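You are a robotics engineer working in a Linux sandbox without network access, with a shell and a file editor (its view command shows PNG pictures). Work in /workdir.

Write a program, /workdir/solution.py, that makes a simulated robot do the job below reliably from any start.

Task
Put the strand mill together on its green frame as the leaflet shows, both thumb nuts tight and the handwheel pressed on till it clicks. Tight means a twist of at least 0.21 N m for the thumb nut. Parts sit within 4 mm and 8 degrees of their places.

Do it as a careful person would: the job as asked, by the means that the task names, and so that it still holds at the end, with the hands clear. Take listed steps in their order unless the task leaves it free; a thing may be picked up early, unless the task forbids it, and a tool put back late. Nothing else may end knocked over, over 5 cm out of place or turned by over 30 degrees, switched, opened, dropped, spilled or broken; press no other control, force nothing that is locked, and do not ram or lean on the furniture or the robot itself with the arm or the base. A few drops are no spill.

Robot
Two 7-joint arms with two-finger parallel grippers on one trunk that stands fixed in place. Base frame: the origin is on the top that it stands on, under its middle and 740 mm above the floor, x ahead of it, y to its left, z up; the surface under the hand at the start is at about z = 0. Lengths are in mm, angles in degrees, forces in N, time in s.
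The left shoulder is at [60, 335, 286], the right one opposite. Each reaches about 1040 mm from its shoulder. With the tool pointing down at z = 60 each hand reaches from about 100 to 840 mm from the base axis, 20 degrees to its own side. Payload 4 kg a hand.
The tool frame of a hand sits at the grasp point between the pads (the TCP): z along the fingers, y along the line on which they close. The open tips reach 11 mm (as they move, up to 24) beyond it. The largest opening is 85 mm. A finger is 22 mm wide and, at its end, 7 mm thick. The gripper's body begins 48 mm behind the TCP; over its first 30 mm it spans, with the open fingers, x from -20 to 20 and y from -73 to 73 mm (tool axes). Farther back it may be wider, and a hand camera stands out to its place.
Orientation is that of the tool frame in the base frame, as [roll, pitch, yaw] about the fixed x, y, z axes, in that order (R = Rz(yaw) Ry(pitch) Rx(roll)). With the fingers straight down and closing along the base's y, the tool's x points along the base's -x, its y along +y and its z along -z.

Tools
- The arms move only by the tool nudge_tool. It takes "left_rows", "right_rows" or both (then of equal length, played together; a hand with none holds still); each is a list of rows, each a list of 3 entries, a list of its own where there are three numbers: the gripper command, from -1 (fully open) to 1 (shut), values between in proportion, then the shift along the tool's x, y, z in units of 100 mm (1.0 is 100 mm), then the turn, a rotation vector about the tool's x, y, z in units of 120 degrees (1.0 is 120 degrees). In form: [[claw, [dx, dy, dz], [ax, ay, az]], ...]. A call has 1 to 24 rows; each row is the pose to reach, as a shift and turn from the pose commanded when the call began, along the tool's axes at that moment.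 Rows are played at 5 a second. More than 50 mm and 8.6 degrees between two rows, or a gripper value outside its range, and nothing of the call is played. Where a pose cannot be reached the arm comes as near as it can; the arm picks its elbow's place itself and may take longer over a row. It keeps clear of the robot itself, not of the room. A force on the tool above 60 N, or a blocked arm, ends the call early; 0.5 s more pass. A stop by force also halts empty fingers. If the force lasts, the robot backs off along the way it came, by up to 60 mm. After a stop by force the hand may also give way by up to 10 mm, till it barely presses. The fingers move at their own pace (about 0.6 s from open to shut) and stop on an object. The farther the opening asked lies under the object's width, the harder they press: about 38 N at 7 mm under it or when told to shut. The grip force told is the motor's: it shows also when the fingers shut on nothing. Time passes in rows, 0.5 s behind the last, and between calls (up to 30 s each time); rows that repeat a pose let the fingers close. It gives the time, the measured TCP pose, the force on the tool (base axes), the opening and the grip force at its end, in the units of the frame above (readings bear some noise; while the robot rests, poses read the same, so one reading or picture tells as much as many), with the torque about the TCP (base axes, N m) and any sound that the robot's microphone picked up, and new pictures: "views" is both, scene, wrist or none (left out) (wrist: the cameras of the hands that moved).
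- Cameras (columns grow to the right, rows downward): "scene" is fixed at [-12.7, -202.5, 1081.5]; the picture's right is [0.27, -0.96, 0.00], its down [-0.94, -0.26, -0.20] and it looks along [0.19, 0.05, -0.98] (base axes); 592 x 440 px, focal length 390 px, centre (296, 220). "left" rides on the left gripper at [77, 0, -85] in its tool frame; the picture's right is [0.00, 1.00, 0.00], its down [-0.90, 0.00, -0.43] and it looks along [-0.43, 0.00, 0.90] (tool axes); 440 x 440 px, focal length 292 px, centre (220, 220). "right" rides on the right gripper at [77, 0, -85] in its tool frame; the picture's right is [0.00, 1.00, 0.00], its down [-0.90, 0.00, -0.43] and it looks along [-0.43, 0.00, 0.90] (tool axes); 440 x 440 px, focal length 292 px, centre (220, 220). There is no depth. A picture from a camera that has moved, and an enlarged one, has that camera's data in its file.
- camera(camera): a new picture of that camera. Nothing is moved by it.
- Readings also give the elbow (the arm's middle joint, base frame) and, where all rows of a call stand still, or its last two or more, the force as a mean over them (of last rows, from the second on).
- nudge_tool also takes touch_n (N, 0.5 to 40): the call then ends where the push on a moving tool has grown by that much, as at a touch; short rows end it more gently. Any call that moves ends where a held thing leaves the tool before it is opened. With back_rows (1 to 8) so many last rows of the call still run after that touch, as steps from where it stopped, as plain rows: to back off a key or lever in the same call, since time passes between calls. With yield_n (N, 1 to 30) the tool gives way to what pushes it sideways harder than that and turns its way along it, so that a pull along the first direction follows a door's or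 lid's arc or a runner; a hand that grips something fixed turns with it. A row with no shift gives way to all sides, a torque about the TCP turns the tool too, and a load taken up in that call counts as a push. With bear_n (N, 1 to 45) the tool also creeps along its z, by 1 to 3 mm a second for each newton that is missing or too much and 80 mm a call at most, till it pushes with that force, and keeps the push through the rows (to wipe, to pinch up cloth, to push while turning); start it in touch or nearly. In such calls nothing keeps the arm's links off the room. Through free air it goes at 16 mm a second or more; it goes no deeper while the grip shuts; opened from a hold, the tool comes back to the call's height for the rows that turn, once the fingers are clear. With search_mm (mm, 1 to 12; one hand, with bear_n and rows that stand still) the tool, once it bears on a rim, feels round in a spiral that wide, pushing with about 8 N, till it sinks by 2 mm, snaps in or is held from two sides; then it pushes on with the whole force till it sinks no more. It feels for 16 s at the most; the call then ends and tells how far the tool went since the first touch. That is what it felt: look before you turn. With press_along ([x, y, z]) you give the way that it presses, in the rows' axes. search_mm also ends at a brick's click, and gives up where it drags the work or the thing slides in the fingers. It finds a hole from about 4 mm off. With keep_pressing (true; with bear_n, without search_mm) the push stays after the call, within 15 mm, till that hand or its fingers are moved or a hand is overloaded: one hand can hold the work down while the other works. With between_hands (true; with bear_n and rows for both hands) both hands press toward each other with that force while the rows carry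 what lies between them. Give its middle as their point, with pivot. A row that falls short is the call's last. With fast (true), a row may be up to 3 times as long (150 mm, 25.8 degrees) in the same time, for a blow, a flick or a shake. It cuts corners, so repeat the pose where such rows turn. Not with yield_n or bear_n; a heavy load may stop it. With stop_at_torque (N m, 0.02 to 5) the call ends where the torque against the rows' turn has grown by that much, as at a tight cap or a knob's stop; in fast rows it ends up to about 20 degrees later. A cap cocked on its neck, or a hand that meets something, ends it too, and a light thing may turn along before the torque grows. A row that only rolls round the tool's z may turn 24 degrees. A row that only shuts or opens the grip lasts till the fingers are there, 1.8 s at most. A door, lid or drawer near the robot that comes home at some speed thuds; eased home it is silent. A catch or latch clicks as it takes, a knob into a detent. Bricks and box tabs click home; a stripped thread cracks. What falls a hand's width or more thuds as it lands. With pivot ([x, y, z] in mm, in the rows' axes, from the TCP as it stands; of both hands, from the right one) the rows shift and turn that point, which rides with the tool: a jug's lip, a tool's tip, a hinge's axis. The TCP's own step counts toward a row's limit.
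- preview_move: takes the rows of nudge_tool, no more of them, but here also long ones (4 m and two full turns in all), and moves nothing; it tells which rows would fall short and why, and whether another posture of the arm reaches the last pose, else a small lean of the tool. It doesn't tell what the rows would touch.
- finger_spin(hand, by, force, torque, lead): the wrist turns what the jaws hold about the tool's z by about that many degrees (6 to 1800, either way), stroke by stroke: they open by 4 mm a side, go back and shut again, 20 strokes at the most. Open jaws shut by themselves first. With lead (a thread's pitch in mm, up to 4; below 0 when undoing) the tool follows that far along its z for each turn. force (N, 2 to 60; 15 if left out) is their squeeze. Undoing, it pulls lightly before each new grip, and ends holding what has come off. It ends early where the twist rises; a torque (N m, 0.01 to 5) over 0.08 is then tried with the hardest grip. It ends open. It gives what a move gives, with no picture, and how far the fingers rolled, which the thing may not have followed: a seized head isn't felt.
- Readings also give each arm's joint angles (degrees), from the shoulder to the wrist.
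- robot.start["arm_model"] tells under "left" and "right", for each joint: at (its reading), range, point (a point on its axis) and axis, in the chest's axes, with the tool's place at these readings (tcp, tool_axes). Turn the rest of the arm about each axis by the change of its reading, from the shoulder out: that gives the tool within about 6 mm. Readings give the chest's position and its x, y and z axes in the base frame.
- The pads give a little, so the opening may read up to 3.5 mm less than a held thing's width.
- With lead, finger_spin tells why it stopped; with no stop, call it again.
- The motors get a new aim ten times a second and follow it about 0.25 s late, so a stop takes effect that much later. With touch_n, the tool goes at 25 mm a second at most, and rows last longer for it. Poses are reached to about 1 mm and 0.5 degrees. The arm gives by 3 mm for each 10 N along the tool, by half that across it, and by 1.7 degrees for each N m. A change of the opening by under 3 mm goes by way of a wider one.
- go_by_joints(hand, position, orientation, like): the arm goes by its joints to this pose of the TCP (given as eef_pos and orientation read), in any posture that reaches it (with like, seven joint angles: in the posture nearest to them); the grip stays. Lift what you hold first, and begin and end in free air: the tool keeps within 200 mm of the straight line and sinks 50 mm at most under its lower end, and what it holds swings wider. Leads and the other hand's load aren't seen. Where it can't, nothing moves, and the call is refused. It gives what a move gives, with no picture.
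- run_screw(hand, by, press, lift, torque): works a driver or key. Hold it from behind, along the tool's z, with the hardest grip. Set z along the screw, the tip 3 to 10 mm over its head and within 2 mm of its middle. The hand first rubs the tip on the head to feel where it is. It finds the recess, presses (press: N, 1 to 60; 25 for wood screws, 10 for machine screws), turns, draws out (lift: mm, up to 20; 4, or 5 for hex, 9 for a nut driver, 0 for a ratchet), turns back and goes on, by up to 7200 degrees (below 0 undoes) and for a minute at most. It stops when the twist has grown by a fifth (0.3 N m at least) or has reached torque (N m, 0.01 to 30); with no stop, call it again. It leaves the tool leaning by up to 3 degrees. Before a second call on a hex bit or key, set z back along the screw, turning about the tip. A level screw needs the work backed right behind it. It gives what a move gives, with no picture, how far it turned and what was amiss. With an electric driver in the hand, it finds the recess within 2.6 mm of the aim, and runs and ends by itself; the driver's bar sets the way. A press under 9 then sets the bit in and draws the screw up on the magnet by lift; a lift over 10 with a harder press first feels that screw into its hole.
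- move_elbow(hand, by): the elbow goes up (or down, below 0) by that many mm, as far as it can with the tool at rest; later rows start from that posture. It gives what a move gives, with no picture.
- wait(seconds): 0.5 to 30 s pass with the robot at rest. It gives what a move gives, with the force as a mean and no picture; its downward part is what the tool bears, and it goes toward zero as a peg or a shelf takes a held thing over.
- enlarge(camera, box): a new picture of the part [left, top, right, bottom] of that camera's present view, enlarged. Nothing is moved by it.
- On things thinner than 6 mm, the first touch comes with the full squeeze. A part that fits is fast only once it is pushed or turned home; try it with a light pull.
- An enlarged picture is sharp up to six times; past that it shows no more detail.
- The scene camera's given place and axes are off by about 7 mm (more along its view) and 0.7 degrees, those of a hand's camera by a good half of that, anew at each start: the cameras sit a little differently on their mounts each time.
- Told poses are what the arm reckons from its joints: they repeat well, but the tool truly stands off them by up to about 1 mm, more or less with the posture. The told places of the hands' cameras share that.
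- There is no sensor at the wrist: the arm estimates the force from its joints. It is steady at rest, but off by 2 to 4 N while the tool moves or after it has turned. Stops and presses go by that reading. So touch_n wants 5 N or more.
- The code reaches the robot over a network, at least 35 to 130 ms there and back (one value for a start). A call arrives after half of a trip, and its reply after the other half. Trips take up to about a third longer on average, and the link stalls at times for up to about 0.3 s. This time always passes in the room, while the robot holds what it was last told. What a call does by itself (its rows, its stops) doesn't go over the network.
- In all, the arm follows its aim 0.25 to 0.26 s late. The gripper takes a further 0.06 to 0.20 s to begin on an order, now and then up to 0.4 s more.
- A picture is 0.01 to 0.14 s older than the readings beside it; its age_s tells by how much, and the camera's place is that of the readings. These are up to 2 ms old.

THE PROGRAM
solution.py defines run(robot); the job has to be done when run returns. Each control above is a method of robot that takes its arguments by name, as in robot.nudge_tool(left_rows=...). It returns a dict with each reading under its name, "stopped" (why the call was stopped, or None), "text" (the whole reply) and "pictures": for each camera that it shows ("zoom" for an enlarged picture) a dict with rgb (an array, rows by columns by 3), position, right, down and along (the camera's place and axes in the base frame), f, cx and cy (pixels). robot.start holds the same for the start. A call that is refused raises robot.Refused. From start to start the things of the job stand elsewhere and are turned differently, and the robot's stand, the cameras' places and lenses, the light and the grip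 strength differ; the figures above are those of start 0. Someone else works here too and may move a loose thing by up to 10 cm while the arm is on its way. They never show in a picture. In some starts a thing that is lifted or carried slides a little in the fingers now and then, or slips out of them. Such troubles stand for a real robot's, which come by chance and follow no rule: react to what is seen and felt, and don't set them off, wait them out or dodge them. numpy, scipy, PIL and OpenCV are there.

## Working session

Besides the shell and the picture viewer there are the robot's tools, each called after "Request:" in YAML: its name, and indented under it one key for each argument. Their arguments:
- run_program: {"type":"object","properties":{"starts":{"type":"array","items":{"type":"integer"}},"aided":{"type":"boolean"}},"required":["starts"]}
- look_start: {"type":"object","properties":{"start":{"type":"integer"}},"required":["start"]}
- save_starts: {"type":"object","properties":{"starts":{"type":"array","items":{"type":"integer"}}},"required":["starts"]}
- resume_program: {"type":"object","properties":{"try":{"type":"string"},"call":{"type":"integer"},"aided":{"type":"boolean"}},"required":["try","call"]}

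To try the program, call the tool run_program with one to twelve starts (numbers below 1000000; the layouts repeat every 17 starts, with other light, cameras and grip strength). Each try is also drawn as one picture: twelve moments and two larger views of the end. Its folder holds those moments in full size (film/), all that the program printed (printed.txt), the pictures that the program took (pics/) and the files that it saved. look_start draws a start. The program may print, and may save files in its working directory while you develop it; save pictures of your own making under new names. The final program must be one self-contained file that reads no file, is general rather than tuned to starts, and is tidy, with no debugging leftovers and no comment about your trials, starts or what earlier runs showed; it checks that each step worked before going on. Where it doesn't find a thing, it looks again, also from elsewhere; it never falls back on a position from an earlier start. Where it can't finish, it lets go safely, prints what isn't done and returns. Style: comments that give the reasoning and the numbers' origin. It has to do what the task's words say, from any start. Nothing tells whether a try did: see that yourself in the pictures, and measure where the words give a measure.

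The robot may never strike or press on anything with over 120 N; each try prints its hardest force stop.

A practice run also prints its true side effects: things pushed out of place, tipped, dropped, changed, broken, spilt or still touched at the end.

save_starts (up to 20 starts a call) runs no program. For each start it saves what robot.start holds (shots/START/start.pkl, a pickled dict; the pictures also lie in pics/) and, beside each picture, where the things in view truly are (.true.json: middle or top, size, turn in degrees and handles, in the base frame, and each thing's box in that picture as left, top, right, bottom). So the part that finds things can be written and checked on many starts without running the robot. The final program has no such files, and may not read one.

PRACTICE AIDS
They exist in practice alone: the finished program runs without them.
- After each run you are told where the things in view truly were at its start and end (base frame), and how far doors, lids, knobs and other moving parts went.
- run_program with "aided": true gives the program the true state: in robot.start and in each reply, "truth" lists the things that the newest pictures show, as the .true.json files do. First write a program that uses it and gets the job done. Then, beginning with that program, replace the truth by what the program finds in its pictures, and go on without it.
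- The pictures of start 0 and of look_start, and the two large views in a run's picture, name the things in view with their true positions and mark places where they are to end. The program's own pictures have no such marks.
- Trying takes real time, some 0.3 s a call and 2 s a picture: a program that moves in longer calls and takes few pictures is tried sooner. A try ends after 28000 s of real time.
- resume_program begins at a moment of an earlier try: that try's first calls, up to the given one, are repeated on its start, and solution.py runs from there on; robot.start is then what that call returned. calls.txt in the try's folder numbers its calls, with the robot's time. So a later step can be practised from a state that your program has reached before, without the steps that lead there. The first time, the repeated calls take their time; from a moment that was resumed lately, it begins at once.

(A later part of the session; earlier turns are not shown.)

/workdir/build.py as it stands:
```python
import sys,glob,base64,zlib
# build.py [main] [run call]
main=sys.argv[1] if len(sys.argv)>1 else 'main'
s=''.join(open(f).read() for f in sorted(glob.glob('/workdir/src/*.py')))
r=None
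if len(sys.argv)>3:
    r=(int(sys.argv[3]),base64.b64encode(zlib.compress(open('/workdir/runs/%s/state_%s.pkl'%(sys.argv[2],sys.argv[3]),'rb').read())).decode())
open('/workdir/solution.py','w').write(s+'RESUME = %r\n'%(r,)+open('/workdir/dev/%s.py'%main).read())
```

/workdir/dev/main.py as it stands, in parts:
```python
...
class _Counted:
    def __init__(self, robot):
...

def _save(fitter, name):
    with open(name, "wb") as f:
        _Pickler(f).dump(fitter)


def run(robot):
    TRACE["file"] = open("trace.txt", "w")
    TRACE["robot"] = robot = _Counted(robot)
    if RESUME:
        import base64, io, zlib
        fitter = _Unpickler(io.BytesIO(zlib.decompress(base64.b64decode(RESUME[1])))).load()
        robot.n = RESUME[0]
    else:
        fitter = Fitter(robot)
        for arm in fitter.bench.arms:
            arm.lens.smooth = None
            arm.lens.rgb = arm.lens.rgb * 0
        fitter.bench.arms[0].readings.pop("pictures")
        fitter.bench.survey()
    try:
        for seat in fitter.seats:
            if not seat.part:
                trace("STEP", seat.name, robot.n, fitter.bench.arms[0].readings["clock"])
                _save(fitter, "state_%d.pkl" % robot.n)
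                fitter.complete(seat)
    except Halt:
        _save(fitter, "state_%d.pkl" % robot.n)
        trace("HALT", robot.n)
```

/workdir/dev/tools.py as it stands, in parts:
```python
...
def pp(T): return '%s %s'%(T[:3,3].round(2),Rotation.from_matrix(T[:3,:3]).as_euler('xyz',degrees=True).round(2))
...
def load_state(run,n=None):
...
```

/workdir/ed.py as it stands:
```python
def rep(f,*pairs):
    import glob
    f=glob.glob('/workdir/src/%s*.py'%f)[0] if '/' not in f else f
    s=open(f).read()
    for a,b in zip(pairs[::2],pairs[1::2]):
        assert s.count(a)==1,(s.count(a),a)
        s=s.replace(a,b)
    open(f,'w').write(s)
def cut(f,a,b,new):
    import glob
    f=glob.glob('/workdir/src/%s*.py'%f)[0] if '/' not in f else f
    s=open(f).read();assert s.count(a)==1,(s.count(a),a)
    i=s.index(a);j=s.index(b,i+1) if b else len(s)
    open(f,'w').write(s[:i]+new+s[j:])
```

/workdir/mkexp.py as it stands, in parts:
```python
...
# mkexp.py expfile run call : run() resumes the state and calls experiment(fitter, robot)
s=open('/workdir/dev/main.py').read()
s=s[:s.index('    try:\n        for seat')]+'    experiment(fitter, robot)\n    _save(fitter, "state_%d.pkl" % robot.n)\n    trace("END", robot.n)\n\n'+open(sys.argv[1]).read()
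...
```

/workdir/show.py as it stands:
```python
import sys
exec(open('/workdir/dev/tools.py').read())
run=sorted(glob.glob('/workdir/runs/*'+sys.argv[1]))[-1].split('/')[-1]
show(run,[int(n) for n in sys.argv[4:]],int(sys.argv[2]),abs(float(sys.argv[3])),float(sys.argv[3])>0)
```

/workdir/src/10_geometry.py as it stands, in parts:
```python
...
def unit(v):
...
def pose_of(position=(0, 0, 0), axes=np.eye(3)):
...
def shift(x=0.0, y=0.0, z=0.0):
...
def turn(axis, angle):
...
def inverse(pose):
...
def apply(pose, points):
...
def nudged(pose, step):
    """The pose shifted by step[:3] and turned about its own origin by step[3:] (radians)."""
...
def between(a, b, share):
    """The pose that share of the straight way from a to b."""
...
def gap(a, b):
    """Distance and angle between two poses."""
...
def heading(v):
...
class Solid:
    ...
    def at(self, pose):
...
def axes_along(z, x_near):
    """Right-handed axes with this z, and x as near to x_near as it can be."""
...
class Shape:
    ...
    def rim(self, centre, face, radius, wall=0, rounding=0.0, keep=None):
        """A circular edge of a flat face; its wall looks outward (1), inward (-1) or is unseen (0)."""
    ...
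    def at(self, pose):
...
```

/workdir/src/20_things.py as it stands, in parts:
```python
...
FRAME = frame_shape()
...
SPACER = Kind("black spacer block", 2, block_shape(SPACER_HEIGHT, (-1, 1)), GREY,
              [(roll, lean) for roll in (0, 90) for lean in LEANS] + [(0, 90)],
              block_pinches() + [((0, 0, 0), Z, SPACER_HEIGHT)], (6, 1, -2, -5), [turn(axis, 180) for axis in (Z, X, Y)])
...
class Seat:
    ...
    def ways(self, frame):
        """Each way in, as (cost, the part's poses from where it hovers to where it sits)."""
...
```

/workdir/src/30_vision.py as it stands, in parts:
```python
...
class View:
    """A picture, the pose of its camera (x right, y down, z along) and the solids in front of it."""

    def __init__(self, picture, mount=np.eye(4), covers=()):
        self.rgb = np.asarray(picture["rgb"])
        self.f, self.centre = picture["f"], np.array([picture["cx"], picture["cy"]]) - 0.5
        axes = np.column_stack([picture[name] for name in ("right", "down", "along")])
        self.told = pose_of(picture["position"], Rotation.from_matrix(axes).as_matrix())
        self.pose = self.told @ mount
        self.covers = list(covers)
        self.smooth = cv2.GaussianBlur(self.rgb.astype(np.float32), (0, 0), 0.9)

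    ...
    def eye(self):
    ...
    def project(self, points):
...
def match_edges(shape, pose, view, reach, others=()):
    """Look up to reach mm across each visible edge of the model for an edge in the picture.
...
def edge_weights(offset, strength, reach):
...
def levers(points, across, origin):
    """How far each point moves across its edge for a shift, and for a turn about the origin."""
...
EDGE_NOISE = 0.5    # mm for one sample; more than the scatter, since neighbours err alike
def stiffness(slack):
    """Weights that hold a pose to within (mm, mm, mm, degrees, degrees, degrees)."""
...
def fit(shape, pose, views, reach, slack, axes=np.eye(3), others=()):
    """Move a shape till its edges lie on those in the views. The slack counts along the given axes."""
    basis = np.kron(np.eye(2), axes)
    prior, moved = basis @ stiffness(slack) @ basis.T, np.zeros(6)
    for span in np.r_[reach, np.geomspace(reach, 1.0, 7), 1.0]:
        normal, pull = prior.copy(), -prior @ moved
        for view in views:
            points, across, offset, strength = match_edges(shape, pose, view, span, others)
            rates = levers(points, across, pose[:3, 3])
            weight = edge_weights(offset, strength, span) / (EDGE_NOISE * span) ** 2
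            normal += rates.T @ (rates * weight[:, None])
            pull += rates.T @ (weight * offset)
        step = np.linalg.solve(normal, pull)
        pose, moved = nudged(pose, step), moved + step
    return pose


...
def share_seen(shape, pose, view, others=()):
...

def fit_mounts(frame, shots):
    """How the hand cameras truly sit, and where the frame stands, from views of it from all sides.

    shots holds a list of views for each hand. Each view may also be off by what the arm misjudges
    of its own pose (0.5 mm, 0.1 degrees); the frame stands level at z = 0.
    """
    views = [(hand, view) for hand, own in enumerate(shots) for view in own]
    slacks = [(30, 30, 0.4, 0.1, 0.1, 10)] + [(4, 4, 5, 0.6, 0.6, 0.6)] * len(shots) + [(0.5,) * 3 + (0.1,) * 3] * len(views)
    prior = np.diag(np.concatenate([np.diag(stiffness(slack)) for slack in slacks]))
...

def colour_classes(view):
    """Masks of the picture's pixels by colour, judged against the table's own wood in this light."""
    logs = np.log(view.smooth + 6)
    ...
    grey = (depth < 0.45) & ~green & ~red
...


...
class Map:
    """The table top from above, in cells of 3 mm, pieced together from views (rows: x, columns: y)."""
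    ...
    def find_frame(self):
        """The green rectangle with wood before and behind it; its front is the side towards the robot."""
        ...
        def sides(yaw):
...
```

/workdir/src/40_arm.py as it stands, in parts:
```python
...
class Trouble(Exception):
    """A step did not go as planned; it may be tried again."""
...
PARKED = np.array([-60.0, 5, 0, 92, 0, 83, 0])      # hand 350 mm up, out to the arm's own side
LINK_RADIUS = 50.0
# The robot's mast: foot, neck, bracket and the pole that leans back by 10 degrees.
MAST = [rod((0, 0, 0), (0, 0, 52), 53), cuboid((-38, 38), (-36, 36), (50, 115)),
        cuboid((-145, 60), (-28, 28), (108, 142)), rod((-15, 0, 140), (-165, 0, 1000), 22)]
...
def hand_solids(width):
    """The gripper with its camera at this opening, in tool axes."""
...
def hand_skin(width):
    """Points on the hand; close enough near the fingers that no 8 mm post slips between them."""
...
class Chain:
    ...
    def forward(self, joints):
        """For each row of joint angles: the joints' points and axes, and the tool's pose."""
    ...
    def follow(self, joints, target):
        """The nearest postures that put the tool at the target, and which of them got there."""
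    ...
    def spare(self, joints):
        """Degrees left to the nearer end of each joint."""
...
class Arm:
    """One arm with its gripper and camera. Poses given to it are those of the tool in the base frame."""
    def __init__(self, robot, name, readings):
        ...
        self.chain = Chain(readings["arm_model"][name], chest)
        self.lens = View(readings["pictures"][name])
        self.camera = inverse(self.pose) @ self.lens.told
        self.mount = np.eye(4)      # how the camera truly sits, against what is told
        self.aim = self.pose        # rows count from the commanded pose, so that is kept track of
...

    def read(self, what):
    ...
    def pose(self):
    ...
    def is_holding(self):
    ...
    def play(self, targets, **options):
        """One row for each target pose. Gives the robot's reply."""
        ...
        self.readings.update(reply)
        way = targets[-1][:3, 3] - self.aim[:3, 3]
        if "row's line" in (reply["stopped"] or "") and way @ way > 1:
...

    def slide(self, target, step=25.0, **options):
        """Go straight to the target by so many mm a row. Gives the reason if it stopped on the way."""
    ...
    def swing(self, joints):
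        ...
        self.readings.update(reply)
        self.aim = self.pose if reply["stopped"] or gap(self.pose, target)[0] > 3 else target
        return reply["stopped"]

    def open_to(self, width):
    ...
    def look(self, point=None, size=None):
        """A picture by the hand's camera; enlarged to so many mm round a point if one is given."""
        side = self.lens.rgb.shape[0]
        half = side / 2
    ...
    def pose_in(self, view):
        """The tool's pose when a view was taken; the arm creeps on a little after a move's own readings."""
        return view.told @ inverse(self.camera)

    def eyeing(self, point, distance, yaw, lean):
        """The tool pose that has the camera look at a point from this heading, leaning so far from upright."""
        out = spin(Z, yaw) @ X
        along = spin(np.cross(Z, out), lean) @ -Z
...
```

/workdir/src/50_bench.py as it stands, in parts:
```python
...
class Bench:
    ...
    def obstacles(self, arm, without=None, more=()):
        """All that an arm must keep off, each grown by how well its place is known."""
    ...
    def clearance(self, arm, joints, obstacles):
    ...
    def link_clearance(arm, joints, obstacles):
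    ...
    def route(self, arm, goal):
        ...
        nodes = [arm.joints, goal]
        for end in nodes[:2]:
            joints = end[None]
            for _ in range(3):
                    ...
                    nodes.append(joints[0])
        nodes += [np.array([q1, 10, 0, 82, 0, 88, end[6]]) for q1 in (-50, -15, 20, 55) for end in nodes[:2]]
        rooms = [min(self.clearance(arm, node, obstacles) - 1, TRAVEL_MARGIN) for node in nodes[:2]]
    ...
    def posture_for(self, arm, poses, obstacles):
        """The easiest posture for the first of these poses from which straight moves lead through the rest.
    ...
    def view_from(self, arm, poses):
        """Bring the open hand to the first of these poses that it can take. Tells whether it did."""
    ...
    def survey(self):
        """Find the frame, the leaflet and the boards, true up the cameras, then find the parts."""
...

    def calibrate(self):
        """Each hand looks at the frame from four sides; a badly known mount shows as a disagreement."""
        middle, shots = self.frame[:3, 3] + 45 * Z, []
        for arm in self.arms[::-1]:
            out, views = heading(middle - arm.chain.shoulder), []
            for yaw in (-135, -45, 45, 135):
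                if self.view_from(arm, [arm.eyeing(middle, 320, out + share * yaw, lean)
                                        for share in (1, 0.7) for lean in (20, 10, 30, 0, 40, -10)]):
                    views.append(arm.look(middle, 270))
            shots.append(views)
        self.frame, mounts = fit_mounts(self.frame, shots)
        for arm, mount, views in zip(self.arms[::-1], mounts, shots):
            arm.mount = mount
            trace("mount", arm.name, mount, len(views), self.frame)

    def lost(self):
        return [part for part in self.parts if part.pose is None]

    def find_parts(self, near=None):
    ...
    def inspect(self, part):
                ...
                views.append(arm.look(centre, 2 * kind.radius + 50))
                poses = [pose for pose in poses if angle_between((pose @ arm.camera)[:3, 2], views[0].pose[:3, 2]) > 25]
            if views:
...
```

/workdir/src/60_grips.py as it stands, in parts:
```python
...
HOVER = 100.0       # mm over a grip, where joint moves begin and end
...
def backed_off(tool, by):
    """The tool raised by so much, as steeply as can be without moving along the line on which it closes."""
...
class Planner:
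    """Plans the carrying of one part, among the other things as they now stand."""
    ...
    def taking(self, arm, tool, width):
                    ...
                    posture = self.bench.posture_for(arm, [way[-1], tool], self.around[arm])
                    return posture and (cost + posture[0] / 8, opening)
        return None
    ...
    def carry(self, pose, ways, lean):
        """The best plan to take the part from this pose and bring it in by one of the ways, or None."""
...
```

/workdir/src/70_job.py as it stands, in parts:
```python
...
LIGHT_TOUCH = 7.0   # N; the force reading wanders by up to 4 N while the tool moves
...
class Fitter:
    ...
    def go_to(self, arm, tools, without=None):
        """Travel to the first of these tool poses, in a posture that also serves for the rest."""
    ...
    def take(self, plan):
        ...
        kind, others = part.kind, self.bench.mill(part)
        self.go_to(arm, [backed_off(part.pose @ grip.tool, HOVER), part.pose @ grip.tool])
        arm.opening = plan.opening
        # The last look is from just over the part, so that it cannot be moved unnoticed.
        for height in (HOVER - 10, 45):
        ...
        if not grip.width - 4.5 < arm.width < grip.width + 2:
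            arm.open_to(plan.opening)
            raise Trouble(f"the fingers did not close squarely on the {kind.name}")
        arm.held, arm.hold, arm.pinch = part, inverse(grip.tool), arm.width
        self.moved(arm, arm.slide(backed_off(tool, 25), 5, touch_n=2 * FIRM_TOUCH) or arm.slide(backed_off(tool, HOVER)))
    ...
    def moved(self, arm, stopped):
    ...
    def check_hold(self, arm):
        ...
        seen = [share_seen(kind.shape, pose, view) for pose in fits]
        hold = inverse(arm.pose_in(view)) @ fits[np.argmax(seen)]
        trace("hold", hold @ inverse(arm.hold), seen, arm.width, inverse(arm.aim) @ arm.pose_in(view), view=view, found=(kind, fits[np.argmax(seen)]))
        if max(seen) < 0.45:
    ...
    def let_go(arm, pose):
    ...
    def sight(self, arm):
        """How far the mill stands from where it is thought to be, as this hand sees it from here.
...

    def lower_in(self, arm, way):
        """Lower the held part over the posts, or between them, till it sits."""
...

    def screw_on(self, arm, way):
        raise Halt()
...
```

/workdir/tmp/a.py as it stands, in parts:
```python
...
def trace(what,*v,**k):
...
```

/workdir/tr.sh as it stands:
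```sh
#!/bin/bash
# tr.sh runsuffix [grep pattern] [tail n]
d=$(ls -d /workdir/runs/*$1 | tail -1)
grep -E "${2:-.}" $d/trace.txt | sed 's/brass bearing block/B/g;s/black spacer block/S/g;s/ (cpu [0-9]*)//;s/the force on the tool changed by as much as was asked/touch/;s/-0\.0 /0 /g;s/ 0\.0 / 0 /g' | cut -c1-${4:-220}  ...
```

```bash
cd /workdir && ls runs | tail -2; ./tr.sh 'start4*' '^[^c]' 200 330
```

```text
010_start4
011_start4
start [-0.00 -0.73 1.47] err [0.76 -0.29 0.15] <0.8 69.0 149.1 | 0 0 0.2> [-0.60 0.10 0.90]
mv [0.00 0.00 0.00] err [0.66 0.08 0.12] <0.7 70.1 147.6 | 0 0 0.2> [-1.10 -0.80 1.10]
mv [0.00 0.00 -3.00] err [0.26 -0.32 -0.18] <0.3 69.7 144.3 | 0 0 0.2> [-1.50 0.20 2.50]
mv [0.00 0.00 -6.00] err [0.46 -0.52 0.12] <0.5 69.5 141.6 | 0 0 0.2> [-0.80 0.20 2.00]
mv [0.00 0.00 -9.00] err [0.16 -0.22 -0.08] <0.2 69.8 138.4 | 0 0 0.2> [-1.20 -0.80 1.70]
mv [0.50 0.00 -9.00] err [-0.34 -0.12 0.02] <0.2 69.9 138.5 | 0 0 0.2> [-1.80 -0.30 2.30]
mv [1.00 0.00 -9.00] err [0.46 -0.22 -0.18] <1.5 69.8 138.3 | 0 0 0.2> [-2.80 0.10 2.10]
mv [1.50 0.00 -9.00] err [-0.14 -0.22 -0.18] <1.4 69.8 138.3 | 0 0 0.2> [-2.30 0.00 2.00]
mv [1.00 0.00 -9.00] err [0.36 -0.22 -0.18] <1.4 69.8 138.3 | 0 0 0.2> [-2.20 -0.10 1.60]
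mv [0.50 0.00 -9.00] err [0.86 -0.22 -0.18] <1.4 69.8 138.3 | 0 0 0.2> [-2.50 0.00 1.60]
mv [0.00 0.00 -9.00] err [0.16 -0.32 -0.38] <0.2 69.7 138.1 | 0 0 0.2> [-1.20 -0.20 2.40]
mv [0.00 -0.50 -9.00] err [0.36 0.18 -0.28] <0.4 69.7 138.2 | 0 0 0.2> [-1.20 -0.50 2.00]
mv [0.00 -1.00 -9.00] err [0.46 -0.52 -0.38] <0.5 68.5 138.1 | 0 0 0.2> [-1.60 0.80 1.70]
mv [0.00 -1.50 -9.00] err [0.46 0.28 0.12] <0.5 68.8 138.6 | 0 0 0.2> [-1.70 0.30 0.90]
mv [0.00 -1.50 -3.00] err [0.36 0.08 0.02] <0.4 68.6 144.5 | 0 0 0.2> [-1.10 -0.80 -1.00]
mv [0.00 -1.50 -9.00] err [0.46 -0.12 0.22] <0.5 68.4 138.7 | 0 0 0.2> [-1.90 -0.30 1.70]
touch [1.50 -1.30 -11.78] err [0.56 -0.02 0.00] <2.1 68.7 135.7 | 0 0 0.2> [0.30 0.10 2.30]
search [-1.24 0.38 -82.98] err [0.00 0.00 0.00] <-1.2 70.6 64.5 | 0.2 0 -0.1> [-1.40 0.20 3.20]
text 463.30 [the right tool went since the first touch: [-3.6, 1.9, -71.2] stopped in row 2 (right hand): it sank and bears again, or is held from two sides; the commanded pose is now the measured one]
up [-1.24 0.38 0.00] err [-0.50 0.30 -0.28] <-1.7 70.8 147.2 | 0.2 0 -0.1> [-0.50 0.20 -1.30]
hold <0.1 0 0.1 | 0 -0.2 -0.0> [0.96 0.96 0.96] 18.00 <0.2 0.8 0.4 | 0.1 0.1 0.1> #1
touch [-2.50 0.20 -16.00] err [0.06 0.28 -0.68] <-2.5 70.6 130.8 | 0.2 0.2 -0.1> [-0.50 -0.30 1.00]
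search [-2.04 0.08 -83.18] err [0.00 0.00 0.00] <-2.1 70.3 64.3 | 0.1 0.3 0.1> [1.70 0.30 8.90]
text 490.20 [the right tool went since the first touch: [-0.1, -0.7, 0.0]]
up [-2.04 0.08 0.00] err [-2.10 -1.30 -4.28] <-4.4 68.7 143.2 | -0.2 0.7 -0.0> [-1.10 -0.80 -0.10]
hold <0 0.1 -0.1 | 0.5 0.2 -0.0> [0.99 0.99 0.99] 18.00 <-1.8 2.6 4.4 | -0.2 -0.4 0.1> #2
touch [0.00 -3.00 -11.88] err [-2.04 -0.92 0.00] <-2.3 66.1 135.7 | 0.3 0.5 0.1> [2.40 -1.40 2.30]
search [-1.34 0.38 -83.18] err [0.00 0.00 0.00] <-1.3 70.8 64.4 | 0.8 0 -0.3> [2.40 -1.60 2.60]
text 504.70 [the right tool went since the first touch: [0.2, 4.3, -70.9] stopped in row 2 (right hand): it sank and bears again, or is held from two sides; the commanded pose is now the measured one]
up [-1.34 0.38 0.00] err [-0.70 -0.20 -0.28] <-2.0 70.4 147.3 | 0.9 -0.1 -0.3> [2.60 -1.10 -0.90]
hold <0 0 0.1 | -0.1 0 0.0> [0.98 0.97 0.97] 18.00 <0 1.2 0.3 | 0.2 0.2 0.0> #3
END 242
```

```bash
cd /workdir && python3 show.py 010_start4 3 1.3 58 59 60
```

```text
(no output)
```

View /workdir/tmp/m.png

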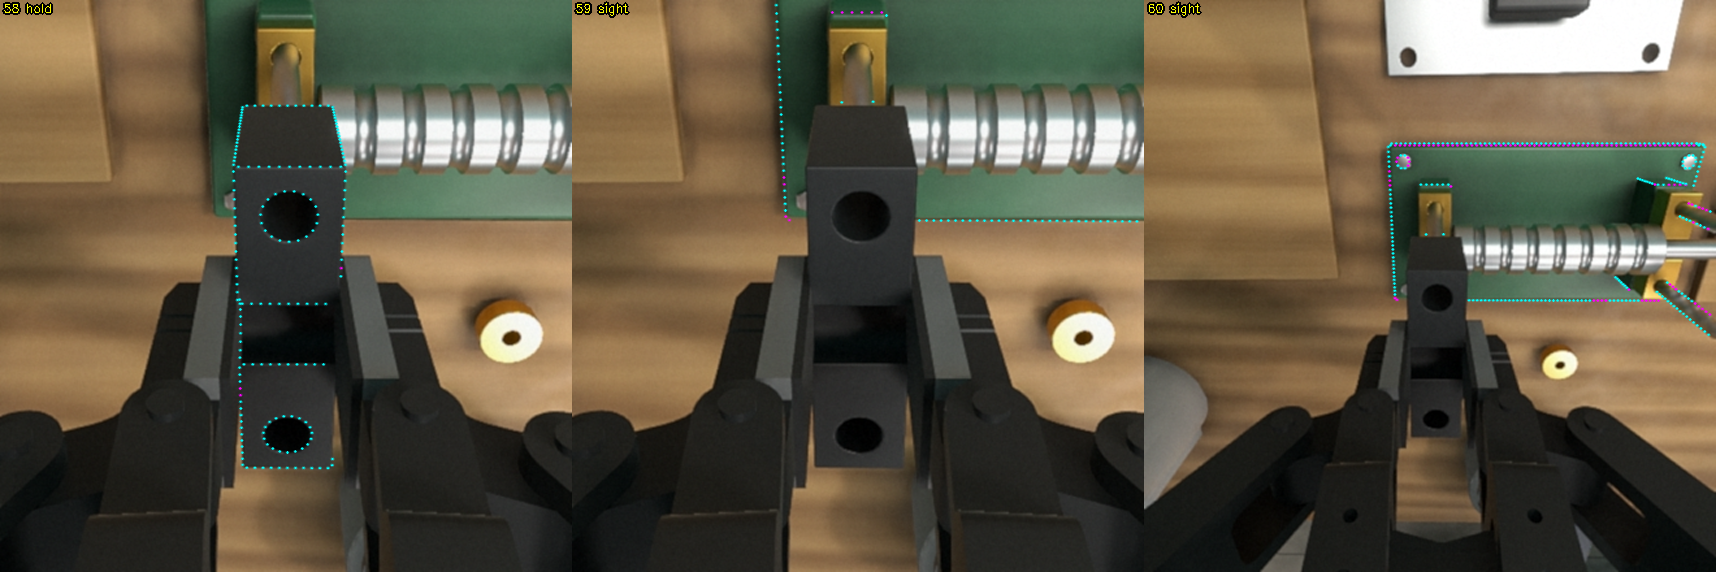

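```bash
cd /workdir && python3 - <<'EOF'
from ed import *
cut('40','        way = targets[-1][:3, 3] - self.aim[:3, 3]','    def slide','''        self.settle(None if reply["stopped"] or "bear_n" in options else targets[-1])
        return reply

    def settle(self, target):
        """Reckon the commanded pose, which is not told. Joints that stick leave the measured one up to 1 mm off it."""
        self.aim = self.pose if target is None or gap(self.pose, target)[0] > 1.6 else between(target, self.pose, 0.4)

''')
rep('40','''        self.aim = self.pose if reply["stopped"] or gap(self.pose, target)[0] > 3 else target
''','''        self.settle(None if reply["stopped"] else target)
''')
cut('70','    def lower_in','    def screw_on','''    def feel_in(self, arm, home, along):
        """Move the held part in till the tool is home, feeling round for the hole wherever it bears on a rim.

        The holes have under 1 mm of play, less than the arm can be aimed. Tells whether it got there.
        """
        def left():
            return (home[:3, 3] - arm.pose[:3, 3]) @ along

        arm.slide(pose_of(2 * along) @ home, 2.5, touch_n=LIGHT_TOUCH)
        for _ in range(3):
            before = left()
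            trace("felt", inverse(self.bench.frame) @ arm.pose @ arm.hold, before, arm.read("wrist_force"))
            if before < 2.5 or not arm.is_holding():
                break
            arm.play([arm.aim] * 2, bear_n=10, search_mm=4, press_along=(along @ arm.aim[:3, :3]).tolist())
            if left() > before - 2:
                break
        if not arm.is_holding():
            raise Trouble(f"the {arm.held.kind.name} has slipped out of the fingers")
        return left() < 2.5

    def lower_in(self, arm, way):
        """Lower the held part over the posts, or between them, till it sits."""
        for _ in range(3):
            error = self.sight(arm)
            over, home = (error @ step @ inverse(arm.hold) for step in way)
            self.moved(arm, arm.slide(shift(z=-4) @ over, 5))
            seated = self.feel_in(arm, home, -Z)
            if seated:
                self.let_go(arm, way[-1])
            self.moved(arm, arm.slide(shift(z=over[2, 3] + 25 * seated - arm.aim[2, 3]) @ arm.aim, 12))
            if seated:
                return
        raise Trouble(f"the {arm.held.kind.name} does not go down")

''')
rep('70','''        for view in views:
            trace("sight"''','''        for view in views[1:]:
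            trace("sight"''')
EOF
python3 build.py main 010_start4 167
```

```text
(no output)
```

Request:
resume_program:
  try: "010_start4"
  call: 167

```text
start 4: the program ran to its end; ended at 440 s after 37 calls; force stops 0; side effects: none; picture: runs/012_start4/film.png
truly, at the start (base frame, mm): brass bearing block middle [78.0, 99.0, 8.0], turned 166.0 degrees; black spacer block middle [-7.0, 213.0, 16.0], turned 83.0 degrees; brass bearing block middle [225.0, 321.0, 18.0], turned -89.0 degrees; brass bearing block middle [431.0, 277.0, 8.0], turned 174.0 degrees; black spacer block middle [230.0, 193.0, 26.0], turned -12.0 degrees; brass bearing block middle [325.0, 322.0, 18.0], turned -89.0 degrees; top plate middle [347.0, 27.0, 15.0], turned -89.0 degrees; silver grooved roller middle [190.0, -224.0, 32.0], turned 4.0 degrees; white grooved roller middle [257.0, -214.0, 32.0], turned -3.0 degrees; thumb nut middle [404.0, -170.0, 8.0], turned 118.0 degrees; thumb nut middle [109.0, -21.0, 8.0], turned -127.0 degrees; red handwheel middle [334.0, -302.0, 38.0], turned -179.0 degrees; mill leaflet middle [555.0, -89.0, 133.0], turned -93.0 degrees; block board middle [275.0, 251.0, 5.0], turned -89.0 degrees; roller board middle [265.0, -224.0, 17.0], turned -89.0 degrees
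truly, at the end (base frame, mm): black spacer block middle [-7.0, 213.0, 16.0], turned 83.0 degrees; brass bearing block middle [225.0, 321.0, 18.0], turned -89.0 degrees; brass bearing block middle [220.0, -60.0, 42.0], turned -90.0 degrees; black spacer block middle [220.0, 79.0, 65.0], turned -90.0 degrees; brass bearing block middle [325.0, 322.0, 18.0], turned -89.0 degrees; top plate middle [347.0, 27.0, 15.0], turned -89.0 degrees; silver grooved roller middle [220.0, 1.0, 49.0], turned 180.0 degrees; white grooved roller middle [257.0, -214.0, 32.0], turned 179.0 degrees; thumb nut middle [404.0, -170.0, 8.0], turned 118.0 degrees; thumb nut middle [109.0, -21.0, 8.0], turned -127.0 degrees; red handwheel middle [334.0, -302.0, 38.0], turned -179.0 degrees; block board middle [275.0, 251.0, 5.0], turned -89.0 degrees
done: left spacer block
looking from elsewhere: the right arm has no clear way
right spacer block: the right arm has no clear way
```

```bash
cd /workdir && ./tr.sh start4 '^(STEP|inspected|plan|shut|hold|sight|felt|confirm|TROUBLE|HALT|gone)' 200 120
```

```text
STEP left spacer block 167 362.20
inspected <229.8 191.2 24.4 | 0 0 77.8>
plan S [right <0 0 26.0 | 180.0 0 0.0> 18.00 36.00] 2.68 864
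shut 18.00 18.00 <230.1 190.6 51.0 | 179.7 -0.1 77.6> <229.8 190.7 50.5 | -180.0 0 77.8> [-0.10 -0.30 0.30]
hold <0.4 -0.1 0 | 0.3 -0.4 -0.0> [0.96 0.96 0.96] 18.00 <-0.4 1.0 0.7 | 0.1 0.1 -0.1> #5
hold <0.2 0.2 -0.2 | 0.4 0.1 -0.1> [0.99 0.99 0.99] 18.00 <0.8 1.0 0.4 | 0.1 0 -0.1> #6
sight <-0.3 0.1 1.1 | 0.2 0.1 0.0> 0.85 #7
felt <-1.3 70.1 65.2 | 0.1 0.2 0.1> -0.65 [-4.20 2.50 2.10]
confirm left spacer block <-0.2 -1.1 -0.5 | -0.4 -0.4 0.1> 0.97 #8
STEP right spacer block 199 426.00
inspected <-7.4 211.5 15.4 | 0 0 173.1>
plan S [right <0 0 26.0 | 180.0 0 180.0> 18.00 36.00] 2.71 864
TROUBLE the right arm has no clear way
HALT 204
```

```bash
cd /workdir && cat > tmp/a.py <<'EOF'
exec(open('/workdir/dev/tools.py').read())
L=pickle.load(open('runs/004_start4/log.pkl','rb'))
for p in L[:16:2]:
    v=View(p);print(p['hand'],pp(inverse(p['tool'])@v.told))
S=pickle.load(open('shots/4/start.pkl','rb'))
for n in ('left','right'): print(pp(Arm(None,n,S).camera))
F=load_state('010_start4')
for a in F.bench.arms: print(pp(a.camera))
F=load_state('012_start4',204);b=F.bench;arm=b.arms[1]
part=[p for p in b.parts if p.kind is SPACER and not p.fitted][0]
plan=Planner(b,part).carry(part.pose,F.seats[4].ways(b.frame),20)
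T=part.pose@plan.grip.tool;ob=b.obstacles(arm)
goal=b.posture_for(arm,[backed_off(T,100),T],ob)[1];print(arm.joints,goal,b.clearance(arm,goal,ob),b.link_clearance(arm,goal,ob))
EOF
python3 tmp/a.py
```

```text
left [ 76.99  -0.3  -83.96] [-25.45   0.06  90.03]
left [ 76.98  -0.17 -84.  ] [-25.54  -0.02  90.07]
left [ 76.38   0.22 -84.01] [-25.48   0.01  90.12]
left [ 76.63  -0.06 -84.04] [-25.5    0.01  90.08]
right [ 76.55  -0.65 -85.4 ] [-25.46  -0.02  90.04]
right [ 76.44   0.02 -84.97] [-25.48   0.07  90.05]
right [ 76.95   0.52 -85.33] [-25.47  -0.09  90.07]
right [ 77.32   0.35 -85.03] [-25.5    0.01  90.03]
[ 77.15  -0.17 -84.03] [-25.45   0.03  90.09]
[ 76.55  -0.72 -85.37] [-25.54   0.06  90.04]
[ 77.15  -0.17 -84.03] [-25.45   0.03  90.09]
[ 76.55  -0.72 -85.37] [-25.54   0.06  90.04]
plan black spacer block [right <-0.0 0.0 26.0 | 180.0 0.0 180.0> 18.00 36.00] 2.71 864 (cpu 3)
[ 60.3  35.2  -3.  115.9 -72.7  47.4 140.3] [  96.9    40.36   -0.05   79.31    0.03   60.34 -103.83] -0.8667340581401675 26.22995147281148
```

```bash
cd /workdir && cat > tmp/ba.py <<'EOF'
exec(open('/workdir/dev/tools.py').read())
from scipy.optimize import least_squares
def ba(views,frame,zs=1.0):
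    M=[]
    for v in views:
        own=fit(FRAME,frame,[v],10,(8,8,8,.7,.7,3))
        P,A,off,st=match_edges(FRAME,own,v,1.0)
        px=v.project(P+A*off[:,None]);t=np.cross(A,unit(P-v.eye));d=unit(v.project(P+t)-v.project(P));n=d[:,::-1]*[1,-1]
        M.append((apply(inverse(own),P),(px-v.centre)/v.f,n,np.sqrt(edge_weights(off,st,1.0))/.5*np.linalg.norm(P-v.eye,axis=1)))
    sig=np.r_[30,30,zs,np.radians([.05,.05,10]),8,8,8,np.radians([1,1,1]),1e-6,1e-6,np.tile(np.r_[.3,.3,.3,np.radians([.05,.05,.05])],len(views))]
    def res(u):
        x=u*sig;F=nudged(frame,x[:6]);r=[u]
        for k,(v,(P,uv,n,w)) in enumerate(zip(views,M)):
            C=nudged(v.told@nudged(np.eye(4),x[6:12]),x[14+6*k:20+6*k]);L=apply(inverse(C)@F,P);p=L[:,:2]/L[:,2:]
            r.append(((p-uv)*n).sum(1)*w)
        return np.concatenate(r)
    s=least_squares(res,np.zeros(len(sig)));x=s.x*sig;sd=np.sqrt(np.diag(np.linalg.inv(s.jac.T@s.jac)))*sig
    print('cost %.0f'%s.cost,'slack %.1f'%(s.x[14:]**2).sum(),'frame',pp(nudged(frame,x[:6])),'mount',x[6:9],np.degrees(x[9:12]),sd[6:9])
L=pickle.load(open('runs/004_start4/log.pkl','rb'))
NOM=pose_of((77,0,-85),Rotation.from_euler('xyz',[-25.5,0,90],degrees=True).as_matrix())
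def both(P,fr=None):
    V=[View(p) for p in P]
    if fr is None: fr=Map(V,10).find_frame()
    ba(V,fr)
    print('   d',np.array([v.told[:3,3]-(p['tool']@NOM)[:3,3] for v,p in zip(V,P)]).mean(0),np.array([v.told[:3,3]-(p['tool']@NOM)[:3,3] for v,p in zip(V,P)]).std(0))
for h in 'lr': both([p for p in L if p['name'].startswith(h+'fz')])
for r in ('006_start9','006_start10','006_start13'):
    L=pickle.load(open('runs/%s/log.pkl'%r,'rb'))['log'];fr=Map([View(p) for p in L if p['name']=='over'],10).find_frame()
    for h in ('left','right'): both([p for p in L if p['name']=='cal' and p['hand']==h],fr)
EOF
python3 tmp/ba.py | grep -v ^frame
```

```text
cost 288 slack 44.2 frame [219.72  10.26   0.15] [0.05 0.03 0.03] mount [-1.9   0.44 -2.82] [ 0.01 -0.08 -0.05] [0.32 0.3  0.45]
   d [-0.19 -0.12 -0.98] [0.28 0.2  0.16]
cost 323 slack 52.5 frame [219.84   8.43   1.19] [-0.15  0.04 -0.16] mount [-1.58  1.46 -5.29] [-0.47 -0.11  0.12] [0.33 0.32 0.47]
   d [ 0.26 -0.74  0.07] [0.41 0.45 0.22]
cost 244 slack 113.8 frame [269.08 -40.     0.06] [ 0.07 -0.01  0.53] mount [-0.18  0.94  1.51] [-0.22  0.59 -0.01] [1.84 0.44 0.95]
   d [ 0.11  0.36 -1.23] [0.18 0.18 0.2 ]
cost 278 slack 94.6 frame [267.92 -41.6    0.07] [-0.21  0.37 -0.31] mount [ 0.4  -2.89  4.  ] [-0.04 -0.28  0.03] [1.86 0.42 0.95]
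   d [-0.95  0.34  0.43] [0.06 0.09 0.24]
cost 141 slack 6.9 frame [269.72 110.59  -0.02] [-0.    0.15  0.59] mount [ 1.79 -0.33 -1.66] [ 0.05 -0.29 -0.18] [1.88 0.42 0.95]
   d [ 0.34  0.18 -1.28] [0.08 0.14 0.1 ]
cost 190 slack 63.0 frame [269.01 110.68   0.06] [0.02 0.07 0.14] mount [-0.13  3.74  4.13] [ 0.35  0.13 -0.15] [1.77 0.43 0.95]
   d [-0.45  0.61  0.28] [0.1  0.07 0.11]
cost 173 slack 38.4 frame [219.8  -39.51   0.05] [-0.01  0.05  0.07] mount [-0.03  2.41  4.22] [ 0.15  0.18 -0.27] [1.79 0.42 0.95]
   d [-0.22 -0.06 -0.93] [0.06 0.15 0.06]
cost 141 slack 16.1 frame [219.55 -40.77  -0.08] [-0.06  0.09  0.1 ] mount [ 1.69  2.42 -4.66] [-0.02 -0.54 -0.27] [1.86 0.44 0.95]
   d [-0.08 -0.66  0.08] [0.17 0.11 0.07]
```

```bash
cd /workdir && python3 - <<'EOF'
from ed import *
rep('30','''    def __init__(self, picture, mount=np.eye(4), covers=()):''','''    def __init__(self, picture, told, mount, covers):''',
'''        axes = np.column_stack([picture[name] for name in ("right", "down", "along")])
        self.told = pose_of(picture["position"], Rotation.from_matrix(axes).as_matrix())
        self.pose = self.told @ mount
''','''        self.told, self.pose = told, told @ mount
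''')
cut('30','def fit_mounts','def colour_classes','''def fit_mount(frame, views):
    """Where the frame stands as one arm has it, and how that arm's camera truly sits, from views from all sides.

    Each view may also be off by what the arm misjudges of its own pose (0.5 mm, 0.1 degrees).
    """
    slacks = [(30, 30, 1, 0.2, 0.2, 10), (4, 4, 5, 0.6, 0.6, 0.6)] + [(0.5,) * 3 + (0.1,) * 3] * len(views)
    prior = np.diag(np.concatenate([np.diag(stiffness(slack)) for slack in slacks]))
    moved = np.zeros((len(slacks), 6))
    # Each view is first matched on its own, since they still disagree by several mm.
    matched = []
    for view in views:
        own = fit(FRAME, frame, [view], 10, (8, 8, 8, 0.7, 0.7, 3))
        points, across, offset, strength = match_edges(FRAME, own, view, 1.0)
        weight = edge_weights(offset, strength, 1.0) / EDGE_NOISE ** 2 * (share_seen(FRAME, own, view) > 0.4)
        # The picture's edge and the eye span a plane, in which the frame's point has to lie.
        sight = points - view.eye
        planes = unit(across - offset[:, None] * sight / (sight ** 2).sum(1, keepdims=True))
        matched.append((apply(inverse(own), points), planes @ view.pose[:3, :3], weight))
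    for _ in range(4):
        normal, pull = prior.copy(), -prior @ moved.ravel()
        for k, (view, (points, planes, weight)) in enumerate(zip(views, matched), 2):
            camera = nudged(view.told @ nudged(np.eye(4), moved[1]), moved[k])
            points, across = apply(nudged(frame, moved[0]), points), planes @ camera[:3, :3].T
            rates = np.zeros((len(points), len(slacks), 6))
            rates[:, 0] = levers(points, across, frame[:3, 3])
            rates[:, k] = -levers(points, across, camera[:3, 3])
            rates[:, 1] = rates[:, k] @ np.kron(np.eye(2), camera[:3, :3])
            rates = rates.reshape(len(points), moved.size)
            normal += rates.T @ (rates * weight[:, None])
            pull += rates.T @ (weight * ((camera[:3, 3] - points) * across).sum(1))
        moved += np.linalg.solve(normal, pull).reshape(-1, 6)
    return nudged(frame, moved[0]), nudged(np.eye(4), moved[1])


''')
rep('40','''        self.lens = View(readings["pictures"][name])
        self.camera = inverse(self.pose) @ self.lens.told
''','''        self.focal_length, self.picture_size = readings["pictures"][name]["f"], len(readings["pictures"][name]["rgb"])
''','''LINK_RADIUS = 50.0
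''','''LINK_RADIUS = 50.0
CAMERA = shift(77, 0, -85) @ turn(Z, 90) @ turn(X, -25.5)     # where a hand's camera is meant to sit, in tool axes
''','inverse(self.camera)\n\n    def eyeing','XX\n\n    def eyeing','@ inverse(self.camera)','@ inverse(CAMERA)')
cut('40','        side = self.lens.rgb.shape[0]','    def eyeing','''        side = self.picture_size
        half = side / 2
        if point is not None:
            local = apply(inverse(self.pose @ CAMERA @ self.mount), point)
            scale = self.focal_length / max(local[2], 30)
            half = np.clip(scale * size / 2, side / 12, half)       # sharp up to six times
        if half < side / 2:
            middle = np.clip(side / 2 + scale * local[:2], half, side - half)
            reply = self.robot.enlarge(camera=self.name, box=[int(round(v)) for v in (*(middle - half), *(middle + half))])
        else:
            reply = self.robot.camera(camera=self.name)
        self.readings.update(reply)
        # The camera's place is taken from the tool's, so that what is seen and what is commanded share one error.
        fingers = [s.at(self.pose) for s in hand_solids(round(self.width)) if s.pose[2, 3] > -85]
        return View(reply["pictures"]["zoom" if half < side / 2 else self.name], self.pose @ CAMERA, self.mount, fingers)

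''')
rep('50','(pose @ arm.camera)','(pose @ CAMERA)')
cut('50','    def calibrate','    def lost','''    def calibrate(self):
        """Each hand looks at the frame from all sides, steeply and at a slant; a wrong mount shows as a disagreement."""
        middle, frames = self.frame[:3, 3] + 45 * Z, []
        for arm in self.arms[::-1]:
            out, views = heading(middle - arm.chain.shoulder), []
            for yaw, lean in ((-140, 35), (-90, -10), (-40, 45), (0, 5), (40, 45), (90, -10), (140, 35)):
                if self.view_from(arm, [arm.eyeing(middle, 320, out + share * yaw, 25 + slant * (lean - 25))
                                        for share in (1, 0.7) for slant in (1, 0.6, 0, -0.6)]):
                    views.append(arm.look(middle, 270))
            frame, arm.mount = fit_mount(self.frame, views)
            frames += [frame] * (len(views) > 2)
            trace("mount", arm.name, arm.mount, len(views), frame)
        if not frames:
            raise Trouble("no hand gets a close view of the frame")
        mean = between(frames[0], frames[-1], 0.5)
        self.frame = pose_of(mean[:3, 3] * [1, 1, 0], axes_along(Z, mean[:3, 0]))

''')
cut('50','''        for end in nodes[:2]:
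            joints = end[None]''','''        nodes += [np.array([q1''','''        # From each end the way may lead up, or first out from under the mast or the leaflet.
        for end, first in itertools.product(nodes[:2], (Z, X, -X, Y, -Y)):
            joints = end[None]
            for way in (first, Z, Z) if first is Z else (first + Z / 2,):
                joints, there = chain.follow(joints, pose_of(70 * way) @ chain.forward(joints)[2][0])
                if there[0] and chain.spare(joints).min() > 0:
                    nodes.append(joints[0])
''')
rep('60','''                    return posture and (cost + posture[0] / 8, opening)''','''                    room = self.around[arm].clearance(apply(way[-1], hand_skin(round(opening))))
                    return posture and (cost + posture[0] / 8 + (30 - room) / 15, opening)''')
rep('70','inverse(arm.pose_in(view)) @ fits','inverse(arm.pose) @ fits',', inverse(arm.aim) @ arm.pose_in(view)','',
'''        self.go_to(arm, [backed_off(part.pose @ grip.tool, HOVER), part.pose @ grip.tool])
        arm.opening = plan.opening
''','''        arm.open_to(plan.opening)
        self.go_to(arm, [backed_off(part.pose @ grip.tool, HOVER), part.pose @ grip.tool])
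''')
cut('/workdir/dev/main.py','        for arm in fitter.bench.arms:','        fitter.bench.survey()','')
rep('/workdir/dev/main.py','''def _save(fitter, name):
''','''def _save(fitter, name):
    fitter.bench.arms[0].readings.pop("pictures", None)
''')
EOF
python3 build.py
```

```text
(no output)
```

Request:
run_program:
  starts: [4]

```text
start 4: the program ran to its end; ended at 869 s after 414 calls; force stops 0; side effects: sm nut1 is still touched; picture: runs/013_start4/film.png
truly, at the start (base frame, mm): brass bearing block middle [78.0, 99.0, 8.0], turned 166.0 degrees; black spacer block middle [-7.0, 213.0, 16.0], turned 83.0 degrees; brass bearing block middle [225.0, 321.0, 18.0], turned -89.0 degrees; brass bearing block middle [431.0, 277.0, 8.0], turned 174.0 degrees; black spacer block middle [230.0, 193.0, 26.0], turned -12.0 degrees; brass bearing block middle [325.0, 322.0, 18.0], turned -89.0 degrees; top plate middle [347.0, 27.0, 15.0], turned -89.0 degrees; silver grooved roller middle [190.0, -224.0, 32.0], turned 4.0 degrees; white grooved roller middle [257.0, -214.0, 32.0], turned -3.0 degrees; thumb nut middle [404.0, -170.0, 8.0], turned 118.0 degrees; thumb nut middle [109.0, -21.0, 8.0], turned -127.0 degrees; red handwheel middle [334.0, -302.0, 38.0], turned -179.0 degrees; mill leaflet middle [555.0, -89.0, 133.0], turned -93.0 degrees; block board middle [275.0, 251.0, 5.0], turned -89.0 degrees; roller board middle [265.0, -224.0, 17.0], turned -89.0 degrees
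truly, at the end (base frame, mm): brass bearing block middle [220.0, 81.0, 42.0], turned 90.0 degrees; black spacer block middle [221.0, -60.0, 65.0], turned 90.0 degrees; brass bearing block middle [220.0, 80.0, 88.0], turned -90.0 degrees; brass bearing block middle [220.0, -60.0, 42.0], turned -90.0 degrees; black spacer block middle [220.0, 80.0, 65.0], turned -90.0 degrees; brass bearing block middle [220.0, -60.0, 88.0], turned 90.0 degrees; top plate middle [220.0, 10.0, 110.0], turned -90.0 degrees; silver grooved roller middle [220.0, 1.0, 49.0], turned 180.0 degrees; white grooved roller middle [220.0, 10.0, 80.0], turned 0.0 degrees; thumb nut middle [404.0, -170.0, 8.0], turned 118.0 degrees; thumb nut middle [196.0, 78.0, 138.0], turned 122.0 degrees; red handwheel middle [334.0, -302.0, 38.0], turned -179.0 degrees; block board middle [275.0, 251.0, 5.0], turned -89.0 degrees; roller board middle [265.0, -224.0, 17.0], turned -89.0 degrees; red gift box middle [255.0, -705.0, 26.0], turned -90.0 degrees; gold divider middle [241.0, -475.0, 22.0], turned -90.0 degrees
done: left lower bearing block
done: right lower bearing block
done: silver roller
done: left spacer block
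looking from elsewhere: the right arm has no clear way
done: right spacer block
done: white roller
done: left upper bearing block
done: right upper bearing block
done: top plate
```

```bash
cd /workdir && ./tr.sh start4 '^(mount|STEP|plan|hold|sight|felt|confirm|TROUBLE|HALT|gone)' 200 120
```

```text
mount right <-1.0 1.5 -4.9 | -0.5 -0.2 -0.1> 7 <219.6 8.7 1.1 | -0.1 0.2 0.2>
mount left <-2.2 0.6 -4.1 | 0 0 -0.5> 7 <220.8 9.3 1.7 | 0.1 0.1 0.6>
STEP left lower bearing block 82 196.80
plan B [right <0 0 19.0 | 180.0 0 0.0> 18.00 36.00] 0.00 864
hold <-0.7 0.7 0.3 | 0 -0.5 0.0> [0.95 0.95 0.95] 18.00 #24
hold <0.1 0.1 -0.2 | 0.1 0.2 0.0> [0.99 0.99 0.93] 18.00 #25
sight <-0.1 -0.1 0.9 | 0.2 0.1 -0.2> 0.80 #26
felt <-0.1 69.6 41.2 | 0.1 0.4 -0.2> -1.32 [-0.50 1.40 -0.90]
confirm left lower bearing block <0.2 0 -0.6 | 0.1 0.3 -0.1> 1.00 #27
STEP right lower bearing block 113 257.20
plan B [left <0 0 19.0 | 180.0 0 180.0> 18.00 36.00] 0.00 864
hold <0.5 0.3 -1.2 | 0.1 0.4 0.0> [0.96 0.97 0.97] 18.00 #32
hold <0.2 0.1 0 | 0.2 -0.4 -0.2> [0.99 0.99 0.99] 18.00 #33
sight <-1.3 0.5 0.7 | -0.4 0.1 0.2> 0.89 #34
felt <-1.1 -69.0 43.1 | -0.6 -0.2 0.1> 0.36 [-1.90 3.10 3.00]
confirm right lower bearing block <0.1 0.7 -1.8 | 0 -1.7 0.2> 1.00 #35
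STEP silver roller 142 330.50
gone thumb nut <108.4 -24.4 13.6 | 0 0 76.1> #36
plan silver roller [left <0.0 0 12.4 | 180.0 0 -90.0> 30.00 48.00] 0.00 510
hold <0.3 0.3 0.2 | 0 0.1 -0.0> [0.82 0.82 0.82] 30.00 #41
hold <0.1 0 -0.1 | 0 0.2 -0.1> [0.89 0.89 0.89] 30.00 #42
sight <-0.9 -0.2 2.7 | -0.2 0 0.2> 0.97 #43
felt <-0.4 -0.4 51.4 | -0.2 -0.1 -0.1> -0.37 [0.80 -1.40 2.80]
confirm silver roller <-0.3 0.8 0.3 | 1.2 0 -0.1> 0.81 #44
STEP left spacer block 169 377.30
plan S [right <0 0 26.0 | 180.0 0 0.0> 18.00 36.00] 2.67 864
hold <0.3 0.7 0.6 | 0.2 -0.4 -0.1> [0.96 0.96 0.96] 18.00 #51
hold <0.1 0.2 -0.1 | 0.3 0 -0.1> [0.99 0.99 0.99] 18.00 #52
sight <-0.3 -0.1 1.7 | 0.1 0.2 -0.2> 0.90 #53
felt <0.1 69.8 64.3 | 0.3 0.4 -0.2> -2.04 [0.10 -0.30 0.60]
confirm left spacer block <0.3 -0.3 -0.5 | -0.2 0.1 -0.3> 0.98 #54
STEP right spacer block 205 444.30
plan S [right <0 0 26.0 | 180.0 0 180.0> 18.00 36.00] 4.31 864
hold <0.4 0.7 0.1 | 0.2 -0.5 0.2> [0.91 0.91 0.91] 18.00 #59
hold <0 0 0.1 | 0 0.1 -0.0> [0.91 0.92 0.91] 18.00 #60
sight <-0.9 1.0 -1.5 | 0.1 0.1 0.0> 0.84 #61
felt <-0.7 -68.9 64.5 | 0.1 -0.2 0.1> 1.63 [-0.20 0.20 -0.50]
confirm right spacer block <-0.4 0.4 -0.7 | -0.2 -0.3 0.4> 0.97 #62
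STEP white roller 232 502.50
plan white roller [left <0.0 0 12.4 | 180.0 0 90.0> 30.00 48.00] 0.00 1020
hold <-0.1 0.3 -0.1 | -0.1 0 0.1> [0.79 0.79 0.79] 30.00 #67
hold <0.1 0 -0.2 | 0 0.2 -0.0> [0.83 0.83 0.82] 30.00 #68
sight <-0.7 -0.2 2.7 | -0.2 0 0.1> 0.98 #69
felt <-0.2 0.1 82.7 | 0.2 -0.2 -179.9> -0.00 [-0.20 0.20 -2.30]
confirm white roller <0.3 -0.2 2.4 | 0.1 0.4 0.0> 0.85 #70
STEP left upper bearing block 263 555.80
plan B [right <0.0 0 -14.3 | 0 0.0 90.0> 66.00 84.00] 2.17 864
hold <-0.5 0.7 0.1 | 0.4 -0.5 -0.2> [0.98 0.98 0.98] 66.00 #75
hold <0.1 0.1 -0.2 | 0.1 -0.1 0.1> [1.00 1.00 1.00] 66.00 #76
sight <-0.2 -0.7 0.2 | -0.1 0.3 -0.3> 0.87 #77
felt <0.7 69.9 87.1 | -179.9 -0.2 179.4> -0.50 [-0.50 -1.70 3.30]
confirm left upper bearing block <-0.2 0.1 0.9 | -1.8 -0.3 0.4> 1.00 #78
STEP right upper bearing block 295 615.40
plan B [right <0.0 0 -12.3 | 0 0.0 90.0> 66.00 84.00] 1.04 864
hold <-0.2 0.7 -0.3 | 0.1 -0.1 0.1> [1.00 1.00 1.00] 66.00 #83
hold <-0.5 0.1 0.4 | 0 1.8 -0.1> [0.97 0.97 0.97] 66.00 #84
sight <-1.7 -0.4 0.4 | 0 0 -0.2> 0.91 #85
felt <-1.9 -69.5 87.2 | 180.0 0 -0.2> -0.73 [-0.50 1.50 1.30]
confirm right upper bearing block <-1.6 0.3 0.1 | -0.3 -0.1 0.2> 0.98 #86
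STEP top plate 324 681.40
plan top plate [right <0.0 0 33.1 | 180.0 0 90.0> 14.00 32.00] 0.00 216
hold <0.6 0.2 -0.4 | -0.4 -0.1 0.0> [0.87 0.87 0.87] 14.00 #91
hold <-0.1 -0.1 -0.2 | -0.2 0.1 -0.0> [0.86 0.86 0.86] 14.00 #92
sight <-0.9 0.8 -0.1 | 0 0.0 -0.1> 0.98 #93
felt <-0.7 0.4 96.2 | -0.3 -0.4 -0.2> 1.30 [-1.80 1.40 -2.50]
confirm top plate <-0.7 0.5 0.6 | -0.4 0.3 -0.2> 0.94 #94
STEP left thumb nut 357 737.20
plan thumb nut None inf 648
plan thumb nut [right <1.5 -0.9 14.5 | 180.0 -5.0 150.0> 28.00 46.00] 3.43 13608
plan thumb nut [right <0.0 0 11.5 | 180.0 0 90.0> 28.00 46.00] 0.00 648
hold <0.9 0.5 -1.1 | -0.4 -0.1 0.0> [1.00 1.00 1.00] 28.00 #99
hold <-0.2 -0.1 0.1 | -0.2 0.4 0.0> [1.00 1.00 1.00] 28.00 #100
plan thumb nut [left <0 0 11.5 | -180.0 0 -110.0> 28.00 46.00] 0.00 648
hold <0.4 0.3 -0.5 | -0.2 -0.3 -0.0> [1.00 1.00 1.00] 27.60 #105
HALT 414
```

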